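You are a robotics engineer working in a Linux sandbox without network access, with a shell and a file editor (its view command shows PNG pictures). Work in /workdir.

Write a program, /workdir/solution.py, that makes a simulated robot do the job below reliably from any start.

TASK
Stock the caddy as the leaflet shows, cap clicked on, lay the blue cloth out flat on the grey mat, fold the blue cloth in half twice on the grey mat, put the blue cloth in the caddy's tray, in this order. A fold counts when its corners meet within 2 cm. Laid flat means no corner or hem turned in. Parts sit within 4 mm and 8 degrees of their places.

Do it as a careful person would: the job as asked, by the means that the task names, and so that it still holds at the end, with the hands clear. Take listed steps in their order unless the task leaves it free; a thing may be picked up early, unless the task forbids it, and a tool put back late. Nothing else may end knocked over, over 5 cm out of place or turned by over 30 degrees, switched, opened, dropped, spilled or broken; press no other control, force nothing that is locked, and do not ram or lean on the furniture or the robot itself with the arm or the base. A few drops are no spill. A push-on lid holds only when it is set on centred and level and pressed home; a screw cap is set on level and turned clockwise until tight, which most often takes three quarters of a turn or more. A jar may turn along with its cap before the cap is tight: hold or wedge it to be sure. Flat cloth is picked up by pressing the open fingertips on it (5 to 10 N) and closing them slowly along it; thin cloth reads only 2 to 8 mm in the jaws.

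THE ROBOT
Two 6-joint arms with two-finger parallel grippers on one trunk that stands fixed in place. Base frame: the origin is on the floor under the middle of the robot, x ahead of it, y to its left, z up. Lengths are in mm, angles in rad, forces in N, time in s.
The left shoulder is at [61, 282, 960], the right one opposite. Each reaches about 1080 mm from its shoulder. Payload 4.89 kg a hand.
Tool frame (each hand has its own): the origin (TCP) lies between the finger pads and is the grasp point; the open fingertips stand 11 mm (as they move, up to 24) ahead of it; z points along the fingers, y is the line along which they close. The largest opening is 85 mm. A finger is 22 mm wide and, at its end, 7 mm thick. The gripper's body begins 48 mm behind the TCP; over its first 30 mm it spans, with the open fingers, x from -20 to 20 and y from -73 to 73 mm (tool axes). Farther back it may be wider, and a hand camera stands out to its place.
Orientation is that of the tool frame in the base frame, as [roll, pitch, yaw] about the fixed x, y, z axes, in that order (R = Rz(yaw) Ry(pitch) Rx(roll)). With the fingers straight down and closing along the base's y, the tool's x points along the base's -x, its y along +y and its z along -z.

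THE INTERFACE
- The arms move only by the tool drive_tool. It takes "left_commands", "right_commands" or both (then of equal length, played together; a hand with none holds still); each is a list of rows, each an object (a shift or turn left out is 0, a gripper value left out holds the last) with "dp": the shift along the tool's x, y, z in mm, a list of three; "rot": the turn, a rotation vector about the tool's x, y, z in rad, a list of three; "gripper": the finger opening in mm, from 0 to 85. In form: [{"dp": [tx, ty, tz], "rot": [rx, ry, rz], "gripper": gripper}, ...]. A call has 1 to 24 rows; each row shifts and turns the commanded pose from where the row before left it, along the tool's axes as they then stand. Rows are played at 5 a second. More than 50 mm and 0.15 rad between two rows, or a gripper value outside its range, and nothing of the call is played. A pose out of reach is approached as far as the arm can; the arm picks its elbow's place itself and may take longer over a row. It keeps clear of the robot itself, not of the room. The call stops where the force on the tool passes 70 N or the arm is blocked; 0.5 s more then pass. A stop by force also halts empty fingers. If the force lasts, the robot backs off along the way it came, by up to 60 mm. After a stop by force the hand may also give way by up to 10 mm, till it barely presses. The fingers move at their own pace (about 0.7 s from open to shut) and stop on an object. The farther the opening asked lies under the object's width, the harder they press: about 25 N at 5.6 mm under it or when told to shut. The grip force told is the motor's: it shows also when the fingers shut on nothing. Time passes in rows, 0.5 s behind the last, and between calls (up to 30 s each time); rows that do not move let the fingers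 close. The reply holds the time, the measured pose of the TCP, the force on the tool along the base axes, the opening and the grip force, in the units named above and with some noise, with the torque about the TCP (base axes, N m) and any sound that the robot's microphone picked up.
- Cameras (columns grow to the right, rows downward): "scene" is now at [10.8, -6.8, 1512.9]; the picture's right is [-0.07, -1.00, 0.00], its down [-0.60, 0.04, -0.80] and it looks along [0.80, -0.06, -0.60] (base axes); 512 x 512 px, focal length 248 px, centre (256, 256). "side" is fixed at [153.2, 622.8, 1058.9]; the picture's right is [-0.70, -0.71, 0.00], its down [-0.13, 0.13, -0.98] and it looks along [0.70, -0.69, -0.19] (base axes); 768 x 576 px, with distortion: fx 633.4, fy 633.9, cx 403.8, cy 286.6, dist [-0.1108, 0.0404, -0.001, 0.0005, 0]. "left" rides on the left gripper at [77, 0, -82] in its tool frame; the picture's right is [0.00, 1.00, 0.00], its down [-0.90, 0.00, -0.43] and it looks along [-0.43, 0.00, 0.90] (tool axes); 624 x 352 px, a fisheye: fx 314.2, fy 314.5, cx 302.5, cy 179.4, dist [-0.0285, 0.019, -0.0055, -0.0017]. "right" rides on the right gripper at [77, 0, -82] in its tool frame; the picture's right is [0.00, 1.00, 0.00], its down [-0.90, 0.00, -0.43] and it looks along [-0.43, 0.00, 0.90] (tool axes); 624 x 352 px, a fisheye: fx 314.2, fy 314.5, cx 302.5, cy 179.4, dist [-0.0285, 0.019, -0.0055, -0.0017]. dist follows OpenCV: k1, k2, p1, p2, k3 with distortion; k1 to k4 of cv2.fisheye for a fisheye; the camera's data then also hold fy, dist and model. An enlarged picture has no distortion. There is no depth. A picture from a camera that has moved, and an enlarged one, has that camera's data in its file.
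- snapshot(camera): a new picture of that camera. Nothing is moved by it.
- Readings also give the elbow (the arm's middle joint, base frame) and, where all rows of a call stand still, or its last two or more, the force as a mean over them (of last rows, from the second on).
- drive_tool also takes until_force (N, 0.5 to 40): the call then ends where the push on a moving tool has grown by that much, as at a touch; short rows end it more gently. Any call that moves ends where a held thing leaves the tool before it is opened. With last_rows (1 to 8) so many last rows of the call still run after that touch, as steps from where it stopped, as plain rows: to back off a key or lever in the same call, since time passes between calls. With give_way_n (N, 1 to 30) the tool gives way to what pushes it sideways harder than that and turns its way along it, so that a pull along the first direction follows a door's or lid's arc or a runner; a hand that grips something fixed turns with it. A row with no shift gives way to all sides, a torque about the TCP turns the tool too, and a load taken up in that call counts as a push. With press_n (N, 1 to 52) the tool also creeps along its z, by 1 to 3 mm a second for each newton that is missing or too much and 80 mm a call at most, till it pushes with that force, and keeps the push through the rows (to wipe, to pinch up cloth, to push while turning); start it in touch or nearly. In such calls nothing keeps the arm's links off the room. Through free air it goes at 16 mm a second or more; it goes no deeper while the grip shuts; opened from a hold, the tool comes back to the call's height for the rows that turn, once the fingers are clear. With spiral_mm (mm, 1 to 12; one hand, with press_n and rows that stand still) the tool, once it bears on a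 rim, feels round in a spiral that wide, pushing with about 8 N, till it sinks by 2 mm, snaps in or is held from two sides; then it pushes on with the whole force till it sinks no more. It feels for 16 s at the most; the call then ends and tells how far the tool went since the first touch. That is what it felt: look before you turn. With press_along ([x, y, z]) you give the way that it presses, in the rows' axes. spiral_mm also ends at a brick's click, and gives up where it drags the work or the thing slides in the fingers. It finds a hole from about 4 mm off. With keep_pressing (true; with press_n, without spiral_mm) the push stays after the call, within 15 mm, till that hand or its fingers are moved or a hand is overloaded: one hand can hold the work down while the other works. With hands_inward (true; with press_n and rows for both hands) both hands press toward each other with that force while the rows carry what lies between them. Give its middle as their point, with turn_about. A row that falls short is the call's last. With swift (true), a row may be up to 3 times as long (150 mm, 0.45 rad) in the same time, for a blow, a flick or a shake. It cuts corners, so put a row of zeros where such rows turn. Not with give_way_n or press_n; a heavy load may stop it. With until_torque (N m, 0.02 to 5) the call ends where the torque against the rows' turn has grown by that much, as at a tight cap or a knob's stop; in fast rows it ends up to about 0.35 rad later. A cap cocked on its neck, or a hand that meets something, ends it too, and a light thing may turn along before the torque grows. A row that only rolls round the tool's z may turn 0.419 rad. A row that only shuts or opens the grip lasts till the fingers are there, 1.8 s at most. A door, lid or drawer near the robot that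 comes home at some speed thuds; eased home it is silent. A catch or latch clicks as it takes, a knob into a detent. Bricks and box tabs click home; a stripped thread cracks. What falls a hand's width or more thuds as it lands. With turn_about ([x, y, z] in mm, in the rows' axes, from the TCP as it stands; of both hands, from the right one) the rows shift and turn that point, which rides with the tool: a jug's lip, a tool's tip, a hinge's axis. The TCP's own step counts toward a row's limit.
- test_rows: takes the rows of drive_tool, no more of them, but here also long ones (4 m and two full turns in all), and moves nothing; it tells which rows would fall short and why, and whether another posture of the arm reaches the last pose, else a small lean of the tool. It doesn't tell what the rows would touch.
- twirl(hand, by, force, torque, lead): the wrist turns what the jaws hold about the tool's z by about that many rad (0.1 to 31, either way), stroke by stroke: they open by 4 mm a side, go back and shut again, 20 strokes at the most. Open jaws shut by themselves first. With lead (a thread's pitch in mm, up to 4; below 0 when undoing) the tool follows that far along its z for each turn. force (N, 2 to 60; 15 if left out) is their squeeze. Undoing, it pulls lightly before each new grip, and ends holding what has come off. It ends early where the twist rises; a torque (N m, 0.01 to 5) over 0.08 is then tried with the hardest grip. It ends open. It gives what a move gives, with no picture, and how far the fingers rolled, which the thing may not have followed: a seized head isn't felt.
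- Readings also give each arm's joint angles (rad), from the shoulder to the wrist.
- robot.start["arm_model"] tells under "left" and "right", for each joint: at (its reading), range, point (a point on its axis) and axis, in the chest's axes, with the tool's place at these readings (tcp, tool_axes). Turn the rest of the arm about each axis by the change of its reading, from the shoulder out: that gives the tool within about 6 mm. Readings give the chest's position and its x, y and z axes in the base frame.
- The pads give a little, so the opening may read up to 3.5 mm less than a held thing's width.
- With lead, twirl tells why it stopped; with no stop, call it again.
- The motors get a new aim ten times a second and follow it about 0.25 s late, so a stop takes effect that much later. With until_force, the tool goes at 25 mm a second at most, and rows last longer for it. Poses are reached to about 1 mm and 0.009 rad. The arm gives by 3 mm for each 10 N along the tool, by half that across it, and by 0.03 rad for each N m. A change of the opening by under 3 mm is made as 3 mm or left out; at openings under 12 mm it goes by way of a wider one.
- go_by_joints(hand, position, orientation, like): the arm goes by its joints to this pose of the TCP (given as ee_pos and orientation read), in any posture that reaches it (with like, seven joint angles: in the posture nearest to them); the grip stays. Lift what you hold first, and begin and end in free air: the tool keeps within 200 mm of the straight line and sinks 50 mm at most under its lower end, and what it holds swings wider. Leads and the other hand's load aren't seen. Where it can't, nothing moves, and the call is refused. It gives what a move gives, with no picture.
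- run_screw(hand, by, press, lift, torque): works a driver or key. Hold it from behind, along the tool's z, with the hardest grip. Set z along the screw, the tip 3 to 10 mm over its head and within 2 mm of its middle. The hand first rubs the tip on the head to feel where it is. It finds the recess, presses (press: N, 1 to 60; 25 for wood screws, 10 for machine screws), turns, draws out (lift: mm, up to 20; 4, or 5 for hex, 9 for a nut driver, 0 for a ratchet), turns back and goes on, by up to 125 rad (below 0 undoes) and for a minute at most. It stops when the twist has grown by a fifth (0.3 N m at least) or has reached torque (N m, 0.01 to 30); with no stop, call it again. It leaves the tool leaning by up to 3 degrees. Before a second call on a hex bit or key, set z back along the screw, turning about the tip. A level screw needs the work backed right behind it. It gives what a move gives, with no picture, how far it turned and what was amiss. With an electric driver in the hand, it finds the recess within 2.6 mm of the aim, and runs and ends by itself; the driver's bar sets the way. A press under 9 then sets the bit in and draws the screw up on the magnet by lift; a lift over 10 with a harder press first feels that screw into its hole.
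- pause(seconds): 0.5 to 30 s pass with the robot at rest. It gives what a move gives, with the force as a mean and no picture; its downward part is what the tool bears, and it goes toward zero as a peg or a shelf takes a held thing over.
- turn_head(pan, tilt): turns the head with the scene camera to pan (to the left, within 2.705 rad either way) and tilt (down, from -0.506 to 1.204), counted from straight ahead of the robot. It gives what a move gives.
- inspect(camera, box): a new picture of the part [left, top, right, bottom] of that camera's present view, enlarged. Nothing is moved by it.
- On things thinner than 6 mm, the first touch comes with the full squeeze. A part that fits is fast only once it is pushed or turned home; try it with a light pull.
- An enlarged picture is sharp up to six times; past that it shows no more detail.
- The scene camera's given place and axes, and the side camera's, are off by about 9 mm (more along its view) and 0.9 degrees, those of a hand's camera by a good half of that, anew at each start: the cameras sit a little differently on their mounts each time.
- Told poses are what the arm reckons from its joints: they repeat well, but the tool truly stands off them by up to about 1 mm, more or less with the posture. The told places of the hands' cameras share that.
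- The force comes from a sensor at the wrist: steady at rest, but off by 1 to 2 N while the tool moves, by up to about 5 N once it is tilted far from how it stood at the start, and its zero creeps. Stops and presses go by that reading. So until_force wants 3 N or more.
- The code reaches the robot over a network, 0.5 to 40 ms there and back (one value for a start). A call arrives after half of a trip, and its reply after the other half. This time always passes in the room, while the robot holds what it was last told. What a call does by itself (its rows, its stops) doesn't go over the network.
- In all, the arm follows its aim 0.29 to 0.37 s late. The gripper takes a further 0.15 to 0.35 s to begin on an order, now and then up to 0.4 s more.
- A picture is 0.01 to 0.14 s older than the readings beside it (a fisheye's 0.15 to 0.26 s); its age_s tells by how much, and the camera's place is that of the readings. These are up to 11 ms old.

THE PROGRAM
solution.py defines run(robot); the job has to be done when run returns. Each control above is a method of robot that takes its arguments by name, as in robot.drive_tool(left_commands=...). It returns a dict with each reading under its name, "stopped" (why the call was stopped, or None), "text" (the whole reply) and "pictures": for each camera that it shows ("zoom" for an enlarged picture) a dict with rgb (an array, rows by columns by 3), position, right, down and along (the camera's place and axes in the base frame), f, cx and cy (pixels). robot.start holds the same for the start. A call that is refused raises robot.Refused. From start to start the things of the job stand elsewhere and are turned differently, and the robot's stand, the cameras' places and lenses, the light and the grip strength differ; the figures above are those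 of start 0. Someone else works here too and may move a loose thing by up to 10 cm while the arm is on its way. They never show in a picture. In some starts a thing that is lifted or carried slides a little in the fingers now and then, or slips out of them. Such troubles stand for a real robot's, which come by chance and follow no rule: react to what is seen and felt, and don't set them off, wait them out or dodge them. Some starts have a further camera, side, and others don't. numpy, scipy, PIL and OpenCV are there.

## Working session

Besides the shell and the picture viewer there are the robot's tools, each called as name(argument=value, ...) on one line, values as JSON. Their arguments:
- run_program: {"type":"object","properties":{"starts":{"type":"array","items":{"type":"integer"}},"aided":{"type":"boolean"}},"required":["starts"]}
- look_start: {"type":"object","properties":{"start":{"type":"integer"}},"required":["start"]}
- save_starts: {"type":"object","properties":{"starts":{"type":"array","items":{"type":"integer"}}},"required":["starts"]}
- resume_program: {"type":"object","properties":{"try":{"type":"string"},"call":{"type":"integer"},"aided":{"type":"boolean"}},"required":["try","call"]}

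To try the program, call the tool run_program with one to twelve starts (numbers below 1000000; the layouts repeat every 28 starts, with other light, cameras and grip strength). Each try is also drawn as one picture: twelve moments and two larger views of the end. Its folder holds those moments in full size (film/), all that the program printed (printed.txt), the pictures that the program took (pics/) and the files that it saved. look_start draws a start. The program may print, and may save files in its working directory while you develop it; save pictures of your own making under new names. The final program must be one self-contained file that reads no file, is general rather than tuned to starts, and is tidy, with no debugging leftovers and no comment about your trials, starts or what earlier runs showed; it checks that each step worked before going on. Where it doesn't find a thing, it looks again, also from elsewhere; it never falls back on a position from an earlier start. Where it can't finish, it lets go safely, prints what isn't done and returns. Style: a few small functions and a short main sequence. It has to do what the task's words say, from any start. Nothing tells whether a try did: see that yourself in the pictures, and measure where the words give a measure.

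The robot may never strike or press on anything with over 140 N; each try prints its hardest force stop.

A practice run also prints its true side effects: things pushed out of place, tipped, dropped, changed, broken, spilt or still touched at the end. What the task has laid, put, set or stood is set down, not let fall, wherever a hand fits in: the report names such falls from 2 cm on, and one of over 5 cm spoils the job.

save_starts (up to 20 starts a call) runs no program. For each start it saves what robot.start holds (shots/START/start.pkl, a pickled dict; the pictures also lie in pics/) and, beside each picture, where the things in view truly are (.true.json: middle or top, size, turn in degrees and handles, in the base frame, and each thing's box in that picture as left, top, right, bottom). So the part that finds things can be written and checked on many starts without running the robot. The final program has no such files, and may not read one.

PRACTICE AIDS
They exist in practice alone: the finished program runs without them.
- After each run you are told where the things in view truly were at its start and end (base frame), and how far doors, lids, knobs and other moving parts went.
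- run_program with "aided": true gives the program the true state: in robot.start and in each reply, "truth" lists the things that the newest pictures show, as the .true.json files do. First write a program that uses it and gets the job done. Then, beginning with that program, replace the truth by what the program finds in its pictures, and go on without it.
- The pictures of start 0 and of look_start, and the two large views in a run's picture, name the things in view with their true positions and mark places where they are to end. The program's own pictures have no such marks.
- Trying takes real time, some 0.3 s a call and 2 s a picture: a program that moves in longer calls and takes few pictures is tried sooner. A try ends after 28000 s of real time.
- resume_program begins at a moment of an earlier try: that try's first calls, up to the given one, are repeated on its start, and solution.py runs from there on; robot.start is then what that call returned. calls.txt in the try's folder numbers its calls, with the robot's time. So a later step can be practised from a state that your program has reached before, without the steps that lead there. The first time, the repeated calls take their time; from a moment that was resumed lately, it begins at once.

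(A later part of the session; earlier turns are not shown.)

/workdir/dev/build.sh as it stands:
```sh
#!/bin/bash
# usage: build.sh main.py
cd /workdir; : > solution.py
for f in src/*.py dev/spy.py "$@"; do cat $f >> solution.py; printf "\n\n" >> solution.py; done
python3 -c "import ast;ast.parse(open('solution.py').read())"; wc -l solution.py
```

```bash
cd /workdir && cat src/60_stock* && cat src/90_main*
```

```text
# ---------------------------------------------------------------- stocking the caddy

Hold = namedtuple("Hold", "hand part lie")      # a part in a hand, and its lie in the tool's frame
YAWS = np.arange(-10, 11) * np.pi / 12
LEANS = (0, 0.3, 0.55, 0.8, 1.0, -0.3, -0.55, -0.8, -1.0)


def hand_boxes(opening):
    """One half (y > 0) of the gripper and its camera, as low and high corners in the tool's frame."""
    w = opening / 2
    return np.array([[-11, w, 8, 11, w + 9, 24], [-12, w, -14, 12, w + 17, 8], [-20, w, -48, 20, 45 + 0.7 * w, -14],
                     [-20, 0, -90, 20, 76, -46], [-42, 0, -260, 42, 42, -85], [40, 0, -125, 100, 35, -75],
                     [-52, 0, -125, 0, 30, -78]]).reshape(-1, 2, 3)


def lowest_points(pose, opening):
    """The height of the lowest point of each of the hand's boxes."""
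    up = pose.R[2] * [1, -np.sign(pose.R[2, 1]), 1]
    return pose.p[2] + (hand_boxes(opening) * up).min(1).sum(-1)


def clearance(pose, opening, balls):
    """How far the hand stays from some balls as it comes straight down to a pose."""
    if not len(balls):
        return np.inf
    balls, boxes = np.asarray(balls), hand_boxes(opening)
    local = (balls[:, :3] - pose.p - UP * np.arange(0, 81, 20)[:, None, None]) @ pose.R
    local[..., 1] = abs(local[..., 1])
    outside = np.maximum(boxes[:, 0] - local[..., None, :], local[..., None, :] - boxes[:, 1]).clip(0)
    return (np.linalg.norm(outside, axis=-1) - balls[:, 3:]).min()


def roomiest(room, hand, part, choices):
    """Of (pose, cost) choices for handling a part, the one in reach that keeps best clear of things."""
    opening, best, least = part.width + 18, None, np.inf
    hard = room.balls(but=part) + room.walls
    for pose, cost in choices:
        hover = Pose(at_height(pose.p, max(room.level + HOVER, pose.p[2] + 60)), pose.R)
        if cost - 25 > least or min(slack(hand, pose), slack(hand, hover)) < 0 or abs(yaw_of(pose.R)) > 2.65:
            continue
        free = min(clearance(pose, opening, hard), lowest_points(pose, opening)[2:].min() - room.level - 5)
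        cost -= min(free, 15) + min(clearance(pose, opening, room.heap), 10)
        if free > 3 and cost < least:
            best, least = pose, cost
    return best


def plan_grasp(rig, room, hand, part, leans):
    """A pose for taking a part; the leans are counted from the part's axis."""
    lie = room.lies[part]
    frame = turn(UP * angle_of(lie.axis)) @ turn([0, np.arccos(min(1, lie.axis[2])), 0])
    point, choices = lie.foot + lie.axis * part.hold_at, []
    for lean in leans:
        for yaw in YAWS if stands(lie) else (0, np.pi):
            R = frame @ facing_down(yaw, lean)
            pose = Pose(point - 8 * R[:, 2], R)
            sunk = room.level_at(point) + 2.5 - lowest_points(pose, part.width + 18)[0]
            twist = abs(yaw_of(R) - yaw_of(rig.pose(hand).R))
            if sunk < 18:
                choices.append((raised(pose, max(sunk, 0)), 8 * abs(lean) + 3 * (lean < 0) + 2 * twist))
    return roomiest(room, hand, part, choices)


def upright_poses(hold, foot, yaws):
    """Poses of the hand that stand the held part on a point."""
    across = np.array([0.0, 1.0, 0.0])
    R = np.array([np.cross(across, hold.lie.axis), across, hold.lie.axis])
    return [Pose(foot - turn(UP * yaw) @ R @ hold.lie.foot, turn(UP * yaw) @ R) for yaw in yaws]


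def close_look(rig, room, hand, part):
    """Finds a part, and its neighbours, with the camera of the hand that hovers over it."""
    lie, wide = room.lies[part], rig.look(hand)
    near = lie.foot + lie.axis * part.hold_at
    for other, place in list(room.lies.items()):
        if other is not part and stands(place) and np.linalg.norm(place.foot - lie.foot) < 200:
            if not spot(room, other, wide, place.foot, 6):
                spot(room, other, wide, place.foot, 110, needed=0.6)
    view = rig.look(hand, at=grid(near, 65, 65))
    return any(spot(room, part, seen, near, reach, lying=True, needed=needed)
               for seen, reach, needed in ((view, 12, 0.4), (view, 50, 0.4), (wide, 150, 0.4), (view, 12, 0.28)))


def take(rig, room, hand, part, leans):
    """Grips a part; returns the hold, or None if the part has to be looked for again."""
    opening, hover = part.width + 18, None
    rest(rig, *(other for other in HANDS if other != hand))
    for _ in range(4):
        grasp = plan_grasp(rig, room, hand, part, leans)
        if grasp is None:
            return None
        last, hover = hover, Pose(at_height(grasp.p, room.level + HOVER), grasp.R)
        if last and np.linalg.norm(last.p - hover.p) < 12 and np.allclose(last.R, hover.R, atol=0.3):
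            break
        rig.move(hand, *rig.over(hand, hover, hover.p[2]), grip=opening, exact=True)
        if not close_look(rig, room, hand, part):
            return None
    else:
        return None
    trace("grasp", hand, part.name, grasp.p, yaw_of(grasp.R), grasp.R[2])
    rig.move(hand, hover, exact=True)
    if rig.move(hand, grasp, step=5, until_force=8, exact=True):
        rig.grip([hand], 0)
        if 0.65 * part.width < rig.width(hand) < part.width + 3:
            now, lie = rig.pose(hand), room.lies.pop(part)
            return Hold(hand, part, Lie((lie.foot - now.p) @ now.R * [1, 0, 1], unit(lie.axis @ now.R * [1, 0, 1])))
    let_go(rig, room, hand, opening)
    return None


def let_go(rig, room, hand, opening):
    rig.grip([hand], opening)
    now = rig.pose(hand)
    rig.move(hand, raised(now, 30), Pose(at_height(now.p, max(room.level + HOVER, now.p[2] + 60)), now.R),
             step=20, exact=True)


def holding(rig, hold):
    return rig.width(hold.hand) > 0.6 * hold.part.width and "left the tool" not in str(rig.reading["stopped"])


def lie_at(hold, pose):
    return Lie(pose.p + pose.R @ hold.lie.foot, pose.R @ hold.lie.axis)


def has_slid(rig, room, hold):
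    """Tells whether a look shows the part shifted in the fingers; it is then taken to hang well lower.
    The white cap doesn't show against the tray, and a part is taken anew twice at the most."""
    if hold.part is CAP or room.slid.count(hold.part) > 1:
        return False
    if shows_at(hold.part, rig.look(hold.hand), lie_at(hold, rig.pose(hold.hand))):
        return False
    room.slid.append(hold.part)
    hold.lie.foot[:] -= 25 * hold.lie.axis
    return True


def lowest_way(room, hold, pose):
    """A pose, raised till the held part and the hand are clear of the table and of what stands on it."""
    things = np.array(room.balls() + room.heap)
    own = np.array(hold.part.balls(lie_at(hold, pose)))
    least = room.level + 10 - min((own[:, 2] - own[:, 3]).min(), lowest_points(pose, hold.part.width).min())
    for dz in np.arange(max(least, 0), 200, 5):
        gaps = np.linalg.norm(own[:, None, :3] + UP * dz - things[:, :3], axis=-1) - own[:, 3:] - things[:, 3]
        if gaps.min() > 10 and clearance(raised(pose, dz), hold.part.width, things) > 4:
            break
    return raised(pose, dz)


def carry(rig, room, hold, *goals):
    """Carries a part through poses, no higher than the things on the way need; tells whether it is still held."""
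    stops = [rig.pose(hold.hand), *goals]
    way = [lowest_way(room, hold, between(a, b, t)) for a, b in zip(stops, stops[1:])
           for t in np.linspace(0, 1, 2 + int(np.linalg.norm(b.p - a.p) / 20 + abs(yaw_of(b.R) - yaw_of(a.R)) / 0.3))]
    heights = ndimage.maximum_filter1d([pose.p[2] for pose in way], 3)
    rig.move(hold.hand, *(Pose(at_height(pose.p, z), pose.R) for pose, z in zip(way, heights)), step=22, exact=True)
    return holding(rig, hold)


def lower(rig, hold, goal, force):
    """Lowers the held part till it touches; tells how far over the goal that was, or None if it is lost."""
    rig.move(hold.hand, Pose(at_height(goal.p, rig.pose(hold.hand).p[2]), goal.R), exact=True)
    if holding(rig, hold):
        rig.move(hold.hand, raised(goal, -40), step=5, until_force=force)
    return rig.pose(hold.hand).p[2] - goal.p[2] if holding(rig, hold) else None


def free_spot(room):
    """A place on the mat that both hands reach, well away from the other parts."""
    spots = [placed(room.mat, (dx, dy, 0)) for dx in (-40, -120, 20) for dy in (20, -70, 110)]
    things = np.array([ball[:3] for ball in room.balls() + room.heap])
    return max(spots, key=lambda p: min(100, np.linalg.norm((things - p)[:, :2], axis=1).min()))


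def set_down(rig, room, hold, goal):
    """Carries the held part to a pose and lets go; tells whether it got there."""
    arrived = carry(rig, room, hold, goal) and lower(rig, hold, goal, 4) is not None
    trace("stand", arrived, rig.pose(hold.hand).p - goal.p)
    room.lies[hold.part] = lie_at(hold, goal)
    let_go(rig, room, hold.hand, hold.part.width + 18)
    return arrived


def stand_on_mat(rig, room, hold):
    yaw = yaw_of(rig.pose(hold.hand).R)
    choices = [(pose, abs(yaw_of(pose.R) - yaw) - min(0, slack(hold.hand, pose))) for pose in upright_poses(hold, free_spot(room), YAWS)]
    return set_down(rig, room, hold, roomiest(room, hold.hand, hold.part, choices) or min(choices, key=lambda c: c[1])[0])


def swing_round(rig, room, hold):
    """Lays a fallen part that points away from the robot on the mat, turned so that it can be stood up."""
    now = rig.pose(hold.hand)
    swing = np.copysign(2.3, yaw_of(now.R)) - yaw_of(now.R)
    return set_down(rig, room, hold, Pose(at_height(free_spot(room), now.p[2]), turn(UP * swing) @ now.R))


def measure_socket(rig, room, part):
    """Measures with the empty right hand's camera where a part has to go: its socket's rim or, for the cap, the cleaner."""
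    for _ in range(3):
        foot = room.home(part).foot
        pose = Pose(at_height(foot, room.level + HOVER + 15), facing_down(room.caddy.angle + np.pi / 2))
        rest(rig, "left")
        rig.move("right", *rig.over("right", pose, pose.p[2]), grip=70, exact=True)
        view = rig.look("right", at=[foot + UP * z + dxy for z in (0, 100) for dxy in grid(0, 35, 35)])
        if part is CAP:
            lie, score = find_standing(CLEANER, view, room.home(CLEANER).foot, 12)
            centre = room.caddy.centre + lie.foot - room.home(CLEANER).foot
        else:
            centre, score = climb(lambda at, margin: rims_match(view, at, room.caddy.angle, margin, [part.socket]),
                                  room.caddy.centre, ((15, 1.5, 2.0), (1.5, 0.25, 0.8)))
        trace("socket", part.name, centre, score)
        if score > (0.35 if part is CAP else 0.55):
            room.caddy = Place(centre, room.caddy.angle)
            return True
        survey_caddy(rig, room)
    return False


def follow_caddy(rig, room):
    """Tells whether the right hand's camera shows the caddy clearly elsewhere, and if so notes its new place."""
    view = rig.look("right")
    caddy, score = fit_caddy(view, room.caddy, 120)
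    old = outline_match(view, room.caddy.centre[None], room.caddy.angle, 6)[0]
    trace("follow", caddy, score, old)
    moved = score > max(0.45, old + 0.2)
    if moved:
        room.caddy = caddy
    return moved


def push_home(rig, hold, goal):
    """Lowers a part into its socket, or the cap onto the cleaner, feeling for the way in if need be."""
    cap, hand, rig.sounds = hold.part is CAP, hold.hand, ""
    gap = lower(rig, hold, goal, 8)
    trace("gap", gap)
    if gap is not None and gap > (6 if cap else 14) and not rig.heard_click():
        rig.drive({hand: [{}, {}]}, press_n=9, spiral_mm=5)
        gap = rig.pose(hand).p[2] - goal.p[2] if holding(rig, hold) else None
        trace("gap after spiral", gap)
    inside = gap is not None and abs(gap) <= 14
    if not (inside and cap):
        return inside
    for force in (20, 30):
        if not rig.heard_click():
            rig.move(hand, raised(rig.pose(hand), -force), step=2, until_force=force)
    rig.move(hand, raised(rig.pose(hand), goal.p[2] - rig.pose(hand).p[2]), step=2, until_force=10)
    return rig.heard_click()


def seat(rig, room, hold):
    """Takes the held part to its place in the caddy, with a look at it before the tray and before its socket.
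    Where that fails, it goes back on the mat."""
    for _ in range(3):
        foot, yaws = room.home(hold.part).foot, [room.caddy.angle + np.pi / 2]
        goal, = upright_poses(hold, foot, yaws)
        stops = placed(room.caddy, [(40, TRAY_SIDE / 2 + 50, 0), (SOCKETS[hold.part.socket] - [70, 0, RIM])])
        if any(not carry(rig, room, hold, *upright_poses(hold, stop, yaws)) or has_slid(rig, room, hold) for stop in stops):
            break
        if not follow_caddy(rig, room):
            if carry(rig, room, hold, goal) and push_home(rig, hold, goal):
                dragged = at_height(rig.pose(hold.hand).p - goal.p, 0)
                room.caddy = Place(room.caddy.centre + dragged, room.caddy.angle)
                let_go(rig, room, hold.hand, hold.part.width + 14)
                return True
            break
    if holding(rig, hold):
        stand_on_mat(rig, room, hold)
    else:
        let_go(rig, room, hold.hand, hold.part.width + 14)
    return False


def is_home(rig, room, part):
    """Tells whether the head sees a part standing in its place; before that is denied, the caddy is looked for anew."""
    rest(rig, *HANDS)
    for _ in range(2):
        foot = room.home(part).foot
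        view = rig.look("scene", at=grid(foot + 40 * UP, 150, 150))
        score = match(part, view, grid(foot, 6, 1).reshape(-1, 3), UP, 1.5, hidden=RIM * (part is not CAP)).max()
        trace("home", part.name, score)
        if score > 0.3:
            return True
        survey_caddy(rig, room)
    return False


def fetch(rig, room, part):
    """Moves a part, or else the nearest one that is in its way, to the middle of the mat."""
    foot = room.lies[part].foot
    distances = {other: np.linalg.norm(lie.foot - foot) for other, lie in room.lies.items()}
    for mover in sorted((other for other in distances if distances[other] < 150), key=distances.get):
        slanted = [lean for lean in LEANS if abs(lean) >= mover.lean and (lean > -1 or mover is not CAP)]
        for leans, put in ((slanted, stand_on_mat), ([np.pi / 2], swing_round))[:2 - stands(room.lies[mover])]:
            for hand in HANDS if room.lies[mover].foot[1] > 0 else HANDS[::-1]:
                if plan_grasp(rig, room, hand, mover, leans):
                    hold = take(rig, room, hand, mover, leans)
                    return hold is not None and put(rig, room, hold)
    return False


def stock_part(rig, room, part):
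    """Brings one part to its place; what the right hand can't take as it stands goes by way of the mat.
    The cap counts only with its click."""
    for _ in range(14):
        lie, fetched = room.lies.get(part), False
        if lie and stands(lie) and plan_grasp(rig, room, "right", part, [part.lean]):
            hold = measure_socket(rig, room, part) and take(rig, room, "right", part, [part.lean])
            if hold and (seat(rig, room, hold) or part is not CAP) and is_home(rig, room, part):
                return room.seated.append(part)
        elif lie:
            fetched = fetch(rig, room, part)
        if not fetched:
            survey_caddy(rig, room)
            survey(rig, room)
    raise Trouble("the " + part.name + " is not in its place")


def stock_caddy(rig, room):
    survey_caddy(rig, room)
    survey(rig, room)
    for part in LEAFLET_ORDER:
        stock_part(rig, room, part)
# ---------------------------------------------------------------- the job

def stow_cloth(rig, room):
    """Lays the cloth flat, folds it twice and puts it in the tray; begins anew where a step comes out badly."""
    for _ in range(4):
        lay_flat(rig, room)
        if fold(rig, room, 1) and fold(rig, room, 2) and put_in_tray(rig, room):
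            return
    raise Trouble("the cloth doesn't stay neatly folded")


def check_caddy(rig, room):
    """Looks once more at each part in its place; the cap stands for the cleaner under it."""
    for part in LEAFLET_ORDER[1:]:
        if not is_home(rig, room, part):
            raise Trouble("the " + part.name + " is not seen in its place")


def withdraw(rig):
    """Sets down whatever the hands still hold, and takes them clear."""
    for hand in HANDS:
        if rig.squeeze(hand) > 5 and rig.width(hand) > 1:
            rig.move(hand, raised(rig.pose(hand), -350), step=5, until_force=5)
            rig.grip([hand], min(85, rig.width(hand) + 20))
    rest(rig, *HANDS)


def run(robot):
    rig = Rig(Spy(robot))
    steps = [("stocking the caddy", stock_caddy),
             ("laying out, folding and stowing the cloth", stow_cloth),
             ("the last check of the parts", check_caddy)]
    try:
        room = get_bearings(rig)
        while steps:
            steps[0][1](rig, room)
            steps.pop(0)
    except (Trouble, robot.Refused) as trouble:
        print(f"Stopped: {trouble}. Not done:", "; ".join(name for name, _ in steps))
    withdraw(rig)
```

```bash
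cd /workdir && ls runs/105_start5027 && ls runs/105_start5027/pics | grep png | tr '\n' ' ' && cat dev/pics.py && cat dev/res2.py && cat src/50_room* && cat dev/off2.py
```

```text
calls.txt
film
film.png
pics
printed.txt
solution.py
000_left.png 000_right.png 000_scene.png 000_side.png 005_scene.png 006_zoom.png 016_right.png 020_right.png 025_right.png 029_right.png 033_right.png 038_left.png 041_left.png 046_left.png 050_left.png 054_left.png 056_zoom.png 058_zoom.png 062_left.png 063_zoom.png 086_zoom.png 089_right.png 090_zoom.png 100_right.png 102_right.png 103_right.png 112_zoom.png 116_left.png 117_zoom.png 137_zoom.png 139_right.png 140_zoom.png 153_right.png 164_zoom.png 167_left.png 168_zoom.png 181_zoom.png 182_zoom.png 183_zoom.png 184_zoom.png 188_left.png 191_left.png 195_left.png 196_zoom.png 213_zoom.png 217_right.png 218_zoom.png 222_right.png 223_zoom.png 231_zoom.png 232_zoom.png 233_zoom.png 238_left.png 239_zoom.png 257_zoom.png 261_right.png 262_zoom.png 273_zoom.png 274_zoom.png 275_zoom.png 276_zoom.png 277_zoom.png 278_zoom.png 279_zoom.png 282_right.png 283_zoom.png 299_zoom.png 302_right.png 303_zoom.png 312_right.png 315_right.png 316_right.png 326_zoom.png 327_zoom.png 328_zoom.png 331_left.png 332_zoom.png 334_left.png 335_zoom.png 342_zoom.png 343_zoom.png 347_left.png 348_zoom.png 350_left.png 351_zoom.png 358_zoom.png 359_zoom.png 362_left.png 363_zoom.png 365_left.png 366_zoom.png 374_zoom.png 375_zoom.png 376_zoom.png 377_zoom.png 380_left.png 381_zoom.png 383_left.png 384_zoom.png 391_zoom.png 392_zoom.png 393_zoom.png 394_zoom.png 397_left.png 398_zoom.png 400_left.png 401_zoom.png 403_left.png 404_zoom.png 412_zoom.png 413_zoom.png 416_left.png 417_zoom.png 419_left.png 420_zoom.png 427_zoom.png 428_zoom.png 432_left.png 433_zoom.png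 435_left.png 436_zoom.png 443_zoom.png 444_zoom.png 445_zoom.png 446_zoom.png 449_left.png 450_zoom.png 452_left.png 453_zoom.png 455_left.png 456_zoom.png 463_zoom.png 464_zoom.png 468_left.png 469_zoom.png 471_left.png 472_zoom.png 475_zoom.png 476_zoom.png 477_zoom.png 478_zoom.png """python3 dev/pics.py RUN [first] [last] -> sheet of a run's pictures"""
import glob,cv2,sys,numpy as np
fs=sorted(glob.glob(f'/workdir/runs/{sys.argv[1]}/pics/*.png'))
a=int(sys.argv[2]) if len(sys.argv)>2 else 0; b=int(sys.argv[3]) if len(sys.argv)>3 else None
fs=fs[a:b]; ims=[]; W,H=400,300
for f in fs:
    im=cv2.imread(f); s=min(W/im.shape[1],H/im.shape[0]); im=cv2.resize(im,None,fx=s,fy=s,interpolation=cv2.INTER_AREA)
    c=np.zeros((H,W,3),np.uint8); c[:im.shape[0],:im.shape[1]]=im; cv2.putText(c,f.split('/')[-1][:-4],(5,15),0,0.5,(0,255,255),1); ims.append(c)
while len(ims)%4: ims.append(ims[0]*0)
cv2.imwrite('/tmp/a.png',np.vstack([np.hstack(ims[i:i+4]) for i in range(0,len(ims),4)]))
"""python3 dev/res2.py main.py RUN:CALL ... -> builds solution.py with restore() for these moments"""
import sys,re,subprocess
import numpy as np
def place(l):
    a=re.search(r'\(\[([^\]]*)\], ([-\d.]+)\)',l); return [float(x) for x in a[1].split()],float(a[2])
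D={}
for arg in sys.argv[2:]:
    run,call=arg.split(':')
    L=open(f'/workdir/runs/{run}/log.txt').read().split('\n')
    m=[eval(x) for x in re.findall(r'\[[^\]]*,[^\]]*\]',next(l for l in L if l.startswith('## table')))][:3]
    g=eval(next(l for l in L if l.startswith('## gains'))[9:])
    mats=[place(l) for l in L if l.startswith('## calib')]
    mat=(np.mean([x[0] for x in mats],0).tolist(),float(np.mean([x[1] for x in mats])))
    cad=[place(l) for l in L if l.startswith('## caddy') and float(l.split()[-1])>0.6][-1]
    t=float(next(l for l in L if l.startswith(call+' ')).split()[1]); D[t]=(m,g,mat,cad)
code=f'''
def restore(robot):
    D = {D}
    m, g, mat, cad = D[min(D, key=lambda t: abs(t - robot.start["time_s"]))]
    spy = Spy(robot)
    spy.start = dict(robot.start); spy.start["pictures"] = {{c: robot.snapshot(camera=c)["pictures"][c] for c in ("scene", "left", "right")}}
    rig = Rig(spy)
    rig.mounts = dict(zip(("scene", "left", "right"), map(np.array, m)))
    rig.gains = {{k: np.array(v) for k, v in g.items()}}
    room = Room(Place(np.array(mat[0]), mat[1]), find_table(rig.lens("scene"), mat[0][2]), None)
    room.edge = Place(placed(room.mat, (-215, 0, 0)), room.mat.angle)
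    room.caddy = Place(np.array(cad[0]), cad[1])
    trace("table", *m); trace("gains", g)
    trace("calib", room.mat); trace("caddy", room.caddy, 1.0)
    return rig, room
'''
open('/tmp/_res.py','w').write(code+open(sys.argv[1]).read())
subprocess.run(['bash','/workdir/dev/build.sh','/tmp/_res.py'])
# ---------------------------------------------------------------- what is on the table

HOVER = 150.0                                   # TCP over the table, with the fingers clear of all parts


class Room:
    def __init__(self, mat, table, edge):
        self.mat, self.table, self.edge = mat, table, edge
        self.level = mat.centre[2]
        self.caddy = None
        self.cloth = mat.centre                 # where the cloth was last seen or put
        self.tried = []                         # tips of the cloth that were of no use
        self.lies = {}                          # where each loose part was last seen or put
        self.seated, self.slid = [], []         # parts that are in place, and those that slid in the fingers
        self.walls, self.heap = [], []          # balls for the leaflet, and for the cloth

    def home(self, part):
        """Where a part belongs."""
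        return Lie(placed(self.caddy, at_height(SOCKETS[part.socket], FLOOR + CAP_SEAT * (part is CAP))), UP)

    def balls(self, but=None, paint=None):
        """The parts and the sockets as balls; with a paint, only the pieces that have it."""
        lies = {**self.lies, **{part: self.home(part) for part in self.seated}}
        balls = [ball for part, lie in lies.items() if part is not but for ball in part.balls(lie, paint)]
        if paint in ("white", None):
            balls += [(*placed(self.caddy, at - UP * r), r) for at, (_, r) in zip(SOCKETS, SOCKET_RADII)]
        if paint is None:
            balls += [(*placed(self.caddy, top - UP * 4), 4) for top, _ in OUTLINE]
        return balls

    def level_at(self, p):
        """The height of what lies under a point: the table, or the caddy's floor."""
        x, y, _ = (p - self.caddy.centre) @ turn(UP * self.caddy.angle)
        return self.level + FLOOR * bool(-108 < x < 158 and abs(y) < 108)


def rest(rig, *hands):
    """Takes hands up and out of the head's view; one that has not got there then goes straight."""
    for level in (940, 0):
        for hand in hands:
            if np.linalg.norm(rig.pose(hand).p - rest_pose(hand).p) > 20:
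                rig.move(hand, *rig.over(hand, rest_pose(hand), level), step=48)


def camera_over(hand, target, height, yaws):
    """A pose in reach from which the hand's camera sees a point in the middle of its picture."""
    poses = []
    for lean in (0.0, 0.2, 0.4, 0.6):
        for yaw in yaws:
            R = facing_down(yaw, lean)
            sight = R @ unit([-0.3, 0, 1])
            poses.append(Pose(target + sight * height / sight[2] - R @ [77, 0, -82], R))
    return next((pose for pose in poses if slack(hand, pose) > 0 and pose.p[0] > 450), None)


def sightings(rig, room, first=None):
    """Yields views of the table, each with the middle and reach of the patch that it shows:
    from the head, and then from the hands."""
    patches = [room.mat.centre + [40, dy, 0] for dy in (400, 0, -400, 800, -800)]
    patches = [patch for patch in patches if within(room.table, patch) > 80]
    if first is not None:
        patches.sort(key=lambda patch: np.linalg.norm(patch - first))
    rest(rig, *HANDS)
    for patch in patches:
        yield rig.look("scene", at=grid(patch + UP * 20, 270, 270)), patch, 270
    for patch in patches:
        hand = "left" if patch[1] > 0 else "right"
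        for yaw in (0.0, -SIDE[hand]):
            pose = camera_over(hand, patch, 400, [yaw])
            if pose and rig.move(hand, *rig.over(hand, pose, room.level + 250), grip=85, exact=True):
                yield rig.look(hand), patch, 270
        rest(rig, hand)


def note_clutter(room, view, patch, reach):
    """Notes the cloth, and the foot of the standing leaflet, as things to keep clear of."""
    points = grid(patch + [60, 0, 0], (reach + 60, reach), 6)
    rgb = view.sample(points)
    on_mat = abs((points - room.mat.centre) @ turn(UP * room.mat.angle))[..., :2].max(-1) < MAT_SIDE / 2 + 8
    pale = ndimage.binary_closing((painted("white", rgb) > 0.3) & ~on_mat, iterations=2)
    pale = ndimage.binary_opening(pale, np.ones((25, 6)))
    foot = pale & ~np.roll(pale, 1, 0) & (np.linalg.norm(points - room.caddy.centre, axis=-1) > 210)
    heap = view.onto(points[opened(painted("blue", rgb) > 0.5, 3)][::3], room.level + 22)
    room.heap = [b for b in room.heap if abs(b[1] - patch[1]) > reach] + [np.r_[p, 10] for p in heap]
    room.walls = [b for b in room.walls if abs(b[1] - patch[1]) > reach] + \
                 [np.r_[p + UP * z, 4] for p in points[foot][::2] for z in range(10, 270, 30)]


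def spot(room, part, view, near, reach, lying=False, needed=0.4):
    """Looks for a loose part in one view and notes it; tells how well it fits there, or 0."""
    view = only_table(view, room.table, room.level, room.balls(but=part, paint=part.body))
    near = at_height(near, room.level_at(near))
    last = room.lies.get(part, Lie(near, UP))
    lie, score = find_standing(part, view, near, reach)
    if lying and score < 0.7:
        fallen, fit = find_lying(part, view, near, reach)
        lie, score = (fallen, fit) if fit > score + (0.1 if stands(last) else -0.1) else (lie, score)
    trace("spot", part.name, lie, score)
    if score > needed:
        room.lies[part] = cap_lie(view, lie, last.axis) if part is CAP else lie
    return score * (score > needed)


def survey(rig, room):
    """Looks over the table till all loose parts are found; the clearest sight of each counts. From afar, a tall part
    that stands looks much like one that lies along the line of sight; it is taken to stand."""
    fits = {part: 0.4 for part in SEARCH_ORDER if part not in room.seated}
    room.lies.clear()
    for view, patch, reach in sightings(rig, room):
        from_head = view.position[0] < 300
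        if from_head:
            note_clutter(room, view, patch, reach)
        for part, fit in fits.items():
            fit = fit < 0.55 and spot(room, part, view, patch, reach, lying=True, needed=fit)
            if fit:
                fits[part] = fit
                if part is not CAP and not stands(room.lies[part]):
                    spot(room, part, view, room.lies[part].foot, 30, needed=max(0.5, fit - 0.2))
        if min(fits.values()) > (0.55 if from_head else 0.45):
            return


def survey_caddy(rig, room):
    first = room.caddy.centre if room.caddy else room.mat.centre - [0, 400, 0]
    for view, patch, reach in sightings(rig, room, first):
        caddy, score = find_caddy(view, patch, reach)
        trace("caddy", caddy, score)
        if score > 0.6:
            room.caddy = caddy
            return
    raise Trouble("the caddy is not found")


def touch_table(rig, hand, spot):
    """The table's height, felt with the shut fingertips."""
    start = Pose(spot + UP * (tip_ahead(0) + 45), facing_down(0))
    rig.move(hand, *rig.over(hand, start, spot[2] + 220), grip=0)
    for depth, step in ((100, 5), (8, 1)):
        rig.move(hand, raised(rig.pose(hand), -depth), step=step, until_force=4)
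        if not rig.reading["stopped"]:
            raise Trouble("the table is not felt")
        level = rig.pose(hand).p[2] - tip_ahead(0) + 0.3 * max(0, rig.reading[hand + "_wrist_force"][2])
        rig.move(hand, raised(rig.pose(hand), 4))
    return level


def find_mat(rig):
    """The mat's rough place and the head's view of it, whichever colour cast the head's camera has."""
    rest(rig, *HANDS)
    for pan, tilt in ((-0.05, 0.72), (0.3, 0.6), (-0.4, 0.6), (0, 0.95)):
        rig.turn_head(pan, tilt)
        for cast in (1, 1.2, 0.83, 1.44, 0.7):
            rig.gains["scene"] = np.array([cast, 1, cast ** -0.6])
            mat = guess_mat(rig.lens("scene"))
            if mat is not None:
                rig.gains["scene"] = white_balance(rig.lens("scene"), mat)
                view = rig.look("scene", at=grid(mat.centre, 270, 270))
                _, mat, support = calibrate([view], mat, [100, 100, 50, 0.3], (3, 0.005))
                trace("mat", cast, mat, support)
                if support > 70:
                    return mat, view
    raise Trouble("the mat is not found")


def seat_camera(rig, hand, mat):
    """Calibrates a hand's camera on the mat's edges; returns the mat's place by it, and its views."""
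    views, s = [], SIDE[hand]
    for dx, dy, height, yaw in ((-90, 0, 290, 0), (-150, -120, 165, 1.57), (-150, 160, 165, -1.57),
                                (30, 150, 165, -2.6), (40, 140, 165, 0)):
        pose = Pose(placed(mat, (dx, s * dy, height)), facing_down(s * yaw))
        if slack(hand, pose) > 0 and rig.move(hand, *rig.over(hand, pose, mat.centre[2] + HOVER), grip=85, exact=True):
            rig.look(hand)
            if not views:
                rig.gains[hand] = white_balance(rig.lens(hand), mat)
            views.append(rig.lens(hand))
    rest(rig, hand)
    rig.mounts[hand], mat, support = calibrate(views, mat, [50, 50, 0.3, 0.1], (5, 0.009))
    trace("calib", hand, rig.mounts[hand], mat, support)
    if support < 100:
        raise Trouble("the mat's edges are not seen")
    return mat, views


def get_bearings(rig):
    """Finds the mat and the table's height, and by them how the three cameras truly sit."""
    mat, overview = find_mat(rig)
    level = touch_table(rig, "right", placed(mat, (-80, -60, 0)))
    places, views = zip(*(seat_camera(rig, hand, Place(at_height(mat.centre, level), mat.angle)) for hand in HANDS[::-1]))
    mat = Place(at_height(np.mean([place.centre for place in places], 0), level), np.mean([place.angle for place in places]))
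    rig.mounts["scene"], _, _ = calibrate([overview], mat, [0.3, 0.3, 0.3, 0.001], (9, 0.016))
    rig.gains["scene"] = white_balance(overview, mat)
    table, edge = find_table(rig.lens("scene"), level), find_edge(sum(views, []), mat)
    trace("edge", edge)
    trace("table", *(rig.mounts[c].round(5).tolist() for c in ("scene", "left", "right")))
    trace("gains", {k: np.round(v, 3).tolist() for k, v in rig.gains.items()})
    if table is None or edge is None:
        raise Trouble("the table's edge is not seen")
    return Room(mat, table, edge)
"""offline: rebuild calibration of a run without a log from its pictures"""
import glob,json,re,cv2,numpy as np,sys
np.set_printoptions(precision=2,suppress=True,linewidth=200)
G={}
exec(''.join(open(f).read()+'\n' for f in sorted(glob.glob('/workdir/src/*.py')))+'\nV=[0]\ndef trace(*a):\n    if V[0]: print("##",*a)\n',G); globals().update(G)
class Run:
    def __init__(s,run):
        s.fs=sorted(glob.glob(f'/workdir/runs/{run}/pics/*.png'),key=lambda f:int(f.split('/')[-1].split('_')[0]))[4:]
        s.by={int(f.split('/')[-1].split('_')[0]):f for f in s.fs}
        s.mounts={};s.gains={}
        mat=Place(np.array([825.,-50,740]),0.)
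        for h in ('right','left'):
            names=[f for f in s.fs[:13] if f.endswith(h+'.png')][:5]
            ds=[s.data(f) for f in names]; g=white_balance(View(ds[0],np.zeros(6),1.),mat); vs=[View(d,np.zeros(6),g) for d in ds]
            s.mounts[h],m,n=calibrate(vs,mat,[50,50,.3,.1],(5,.009)); s.gains[h]=g
        d=s.data(s.fs[1]); g=white_balance(View(d,np.zeros(6),1.),mat)
        s.mounts['scene'],_,_=calibrate([View(d,np.zeros(6),g)],mat,[.3,.3,.3,.001],(9,.016)); s.gains['scene']=g
        s.room=Room(mat,find_table(View(s.data(s.fs[0]),s.mounts['scene'],g),740),Place(np.array([610.,0,740]),0.))
        s.room.caddy=Place(np.array([775.,-372,740]),0.)
    def data(s,f):
        d=json.load(open(f[:-4]+'.json')); d['rgb']=cv2.imread(f)[...,::-1]; return d
    def view(s,n,cam=None):
        f=s.by[n]; d=s.data(f); cam=cam or (f.split('_')[-1][:-4] if 'zoom' not in f else 'scene')
        return View(d,s.mounts[cam],s.gains[cam])
def fingers_of(view,width):
    """finger balls from a hand view's own camera"""
    C=np.column_stack([[0,1,0],unit([-0.90,0,-0.43]),unit([-0.43,0,0.90])]); R=view.told@C.T; p=np.array(view.data['position'])-R@[77,0,-82]
    class H:
        def pose(s,h): return Pose(p,R)
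        def width(s,h): return width
    view.fingers=Rig.fingers(H(),'left'); return view
```

```bash
cd /workdir && python3 dev/pics.py 105_start5027 16 40 && cp /tmp/a.png /tmp/a1.png && python3 dev/pics.py 105_start5027 40 64 && cp /tmp/a.png /tmp/a2.png && python3 dev/pics.py 105_start5027 64 96 && cp /tmp/a.png /tmp/a3.png
```

```text
(no output)
```

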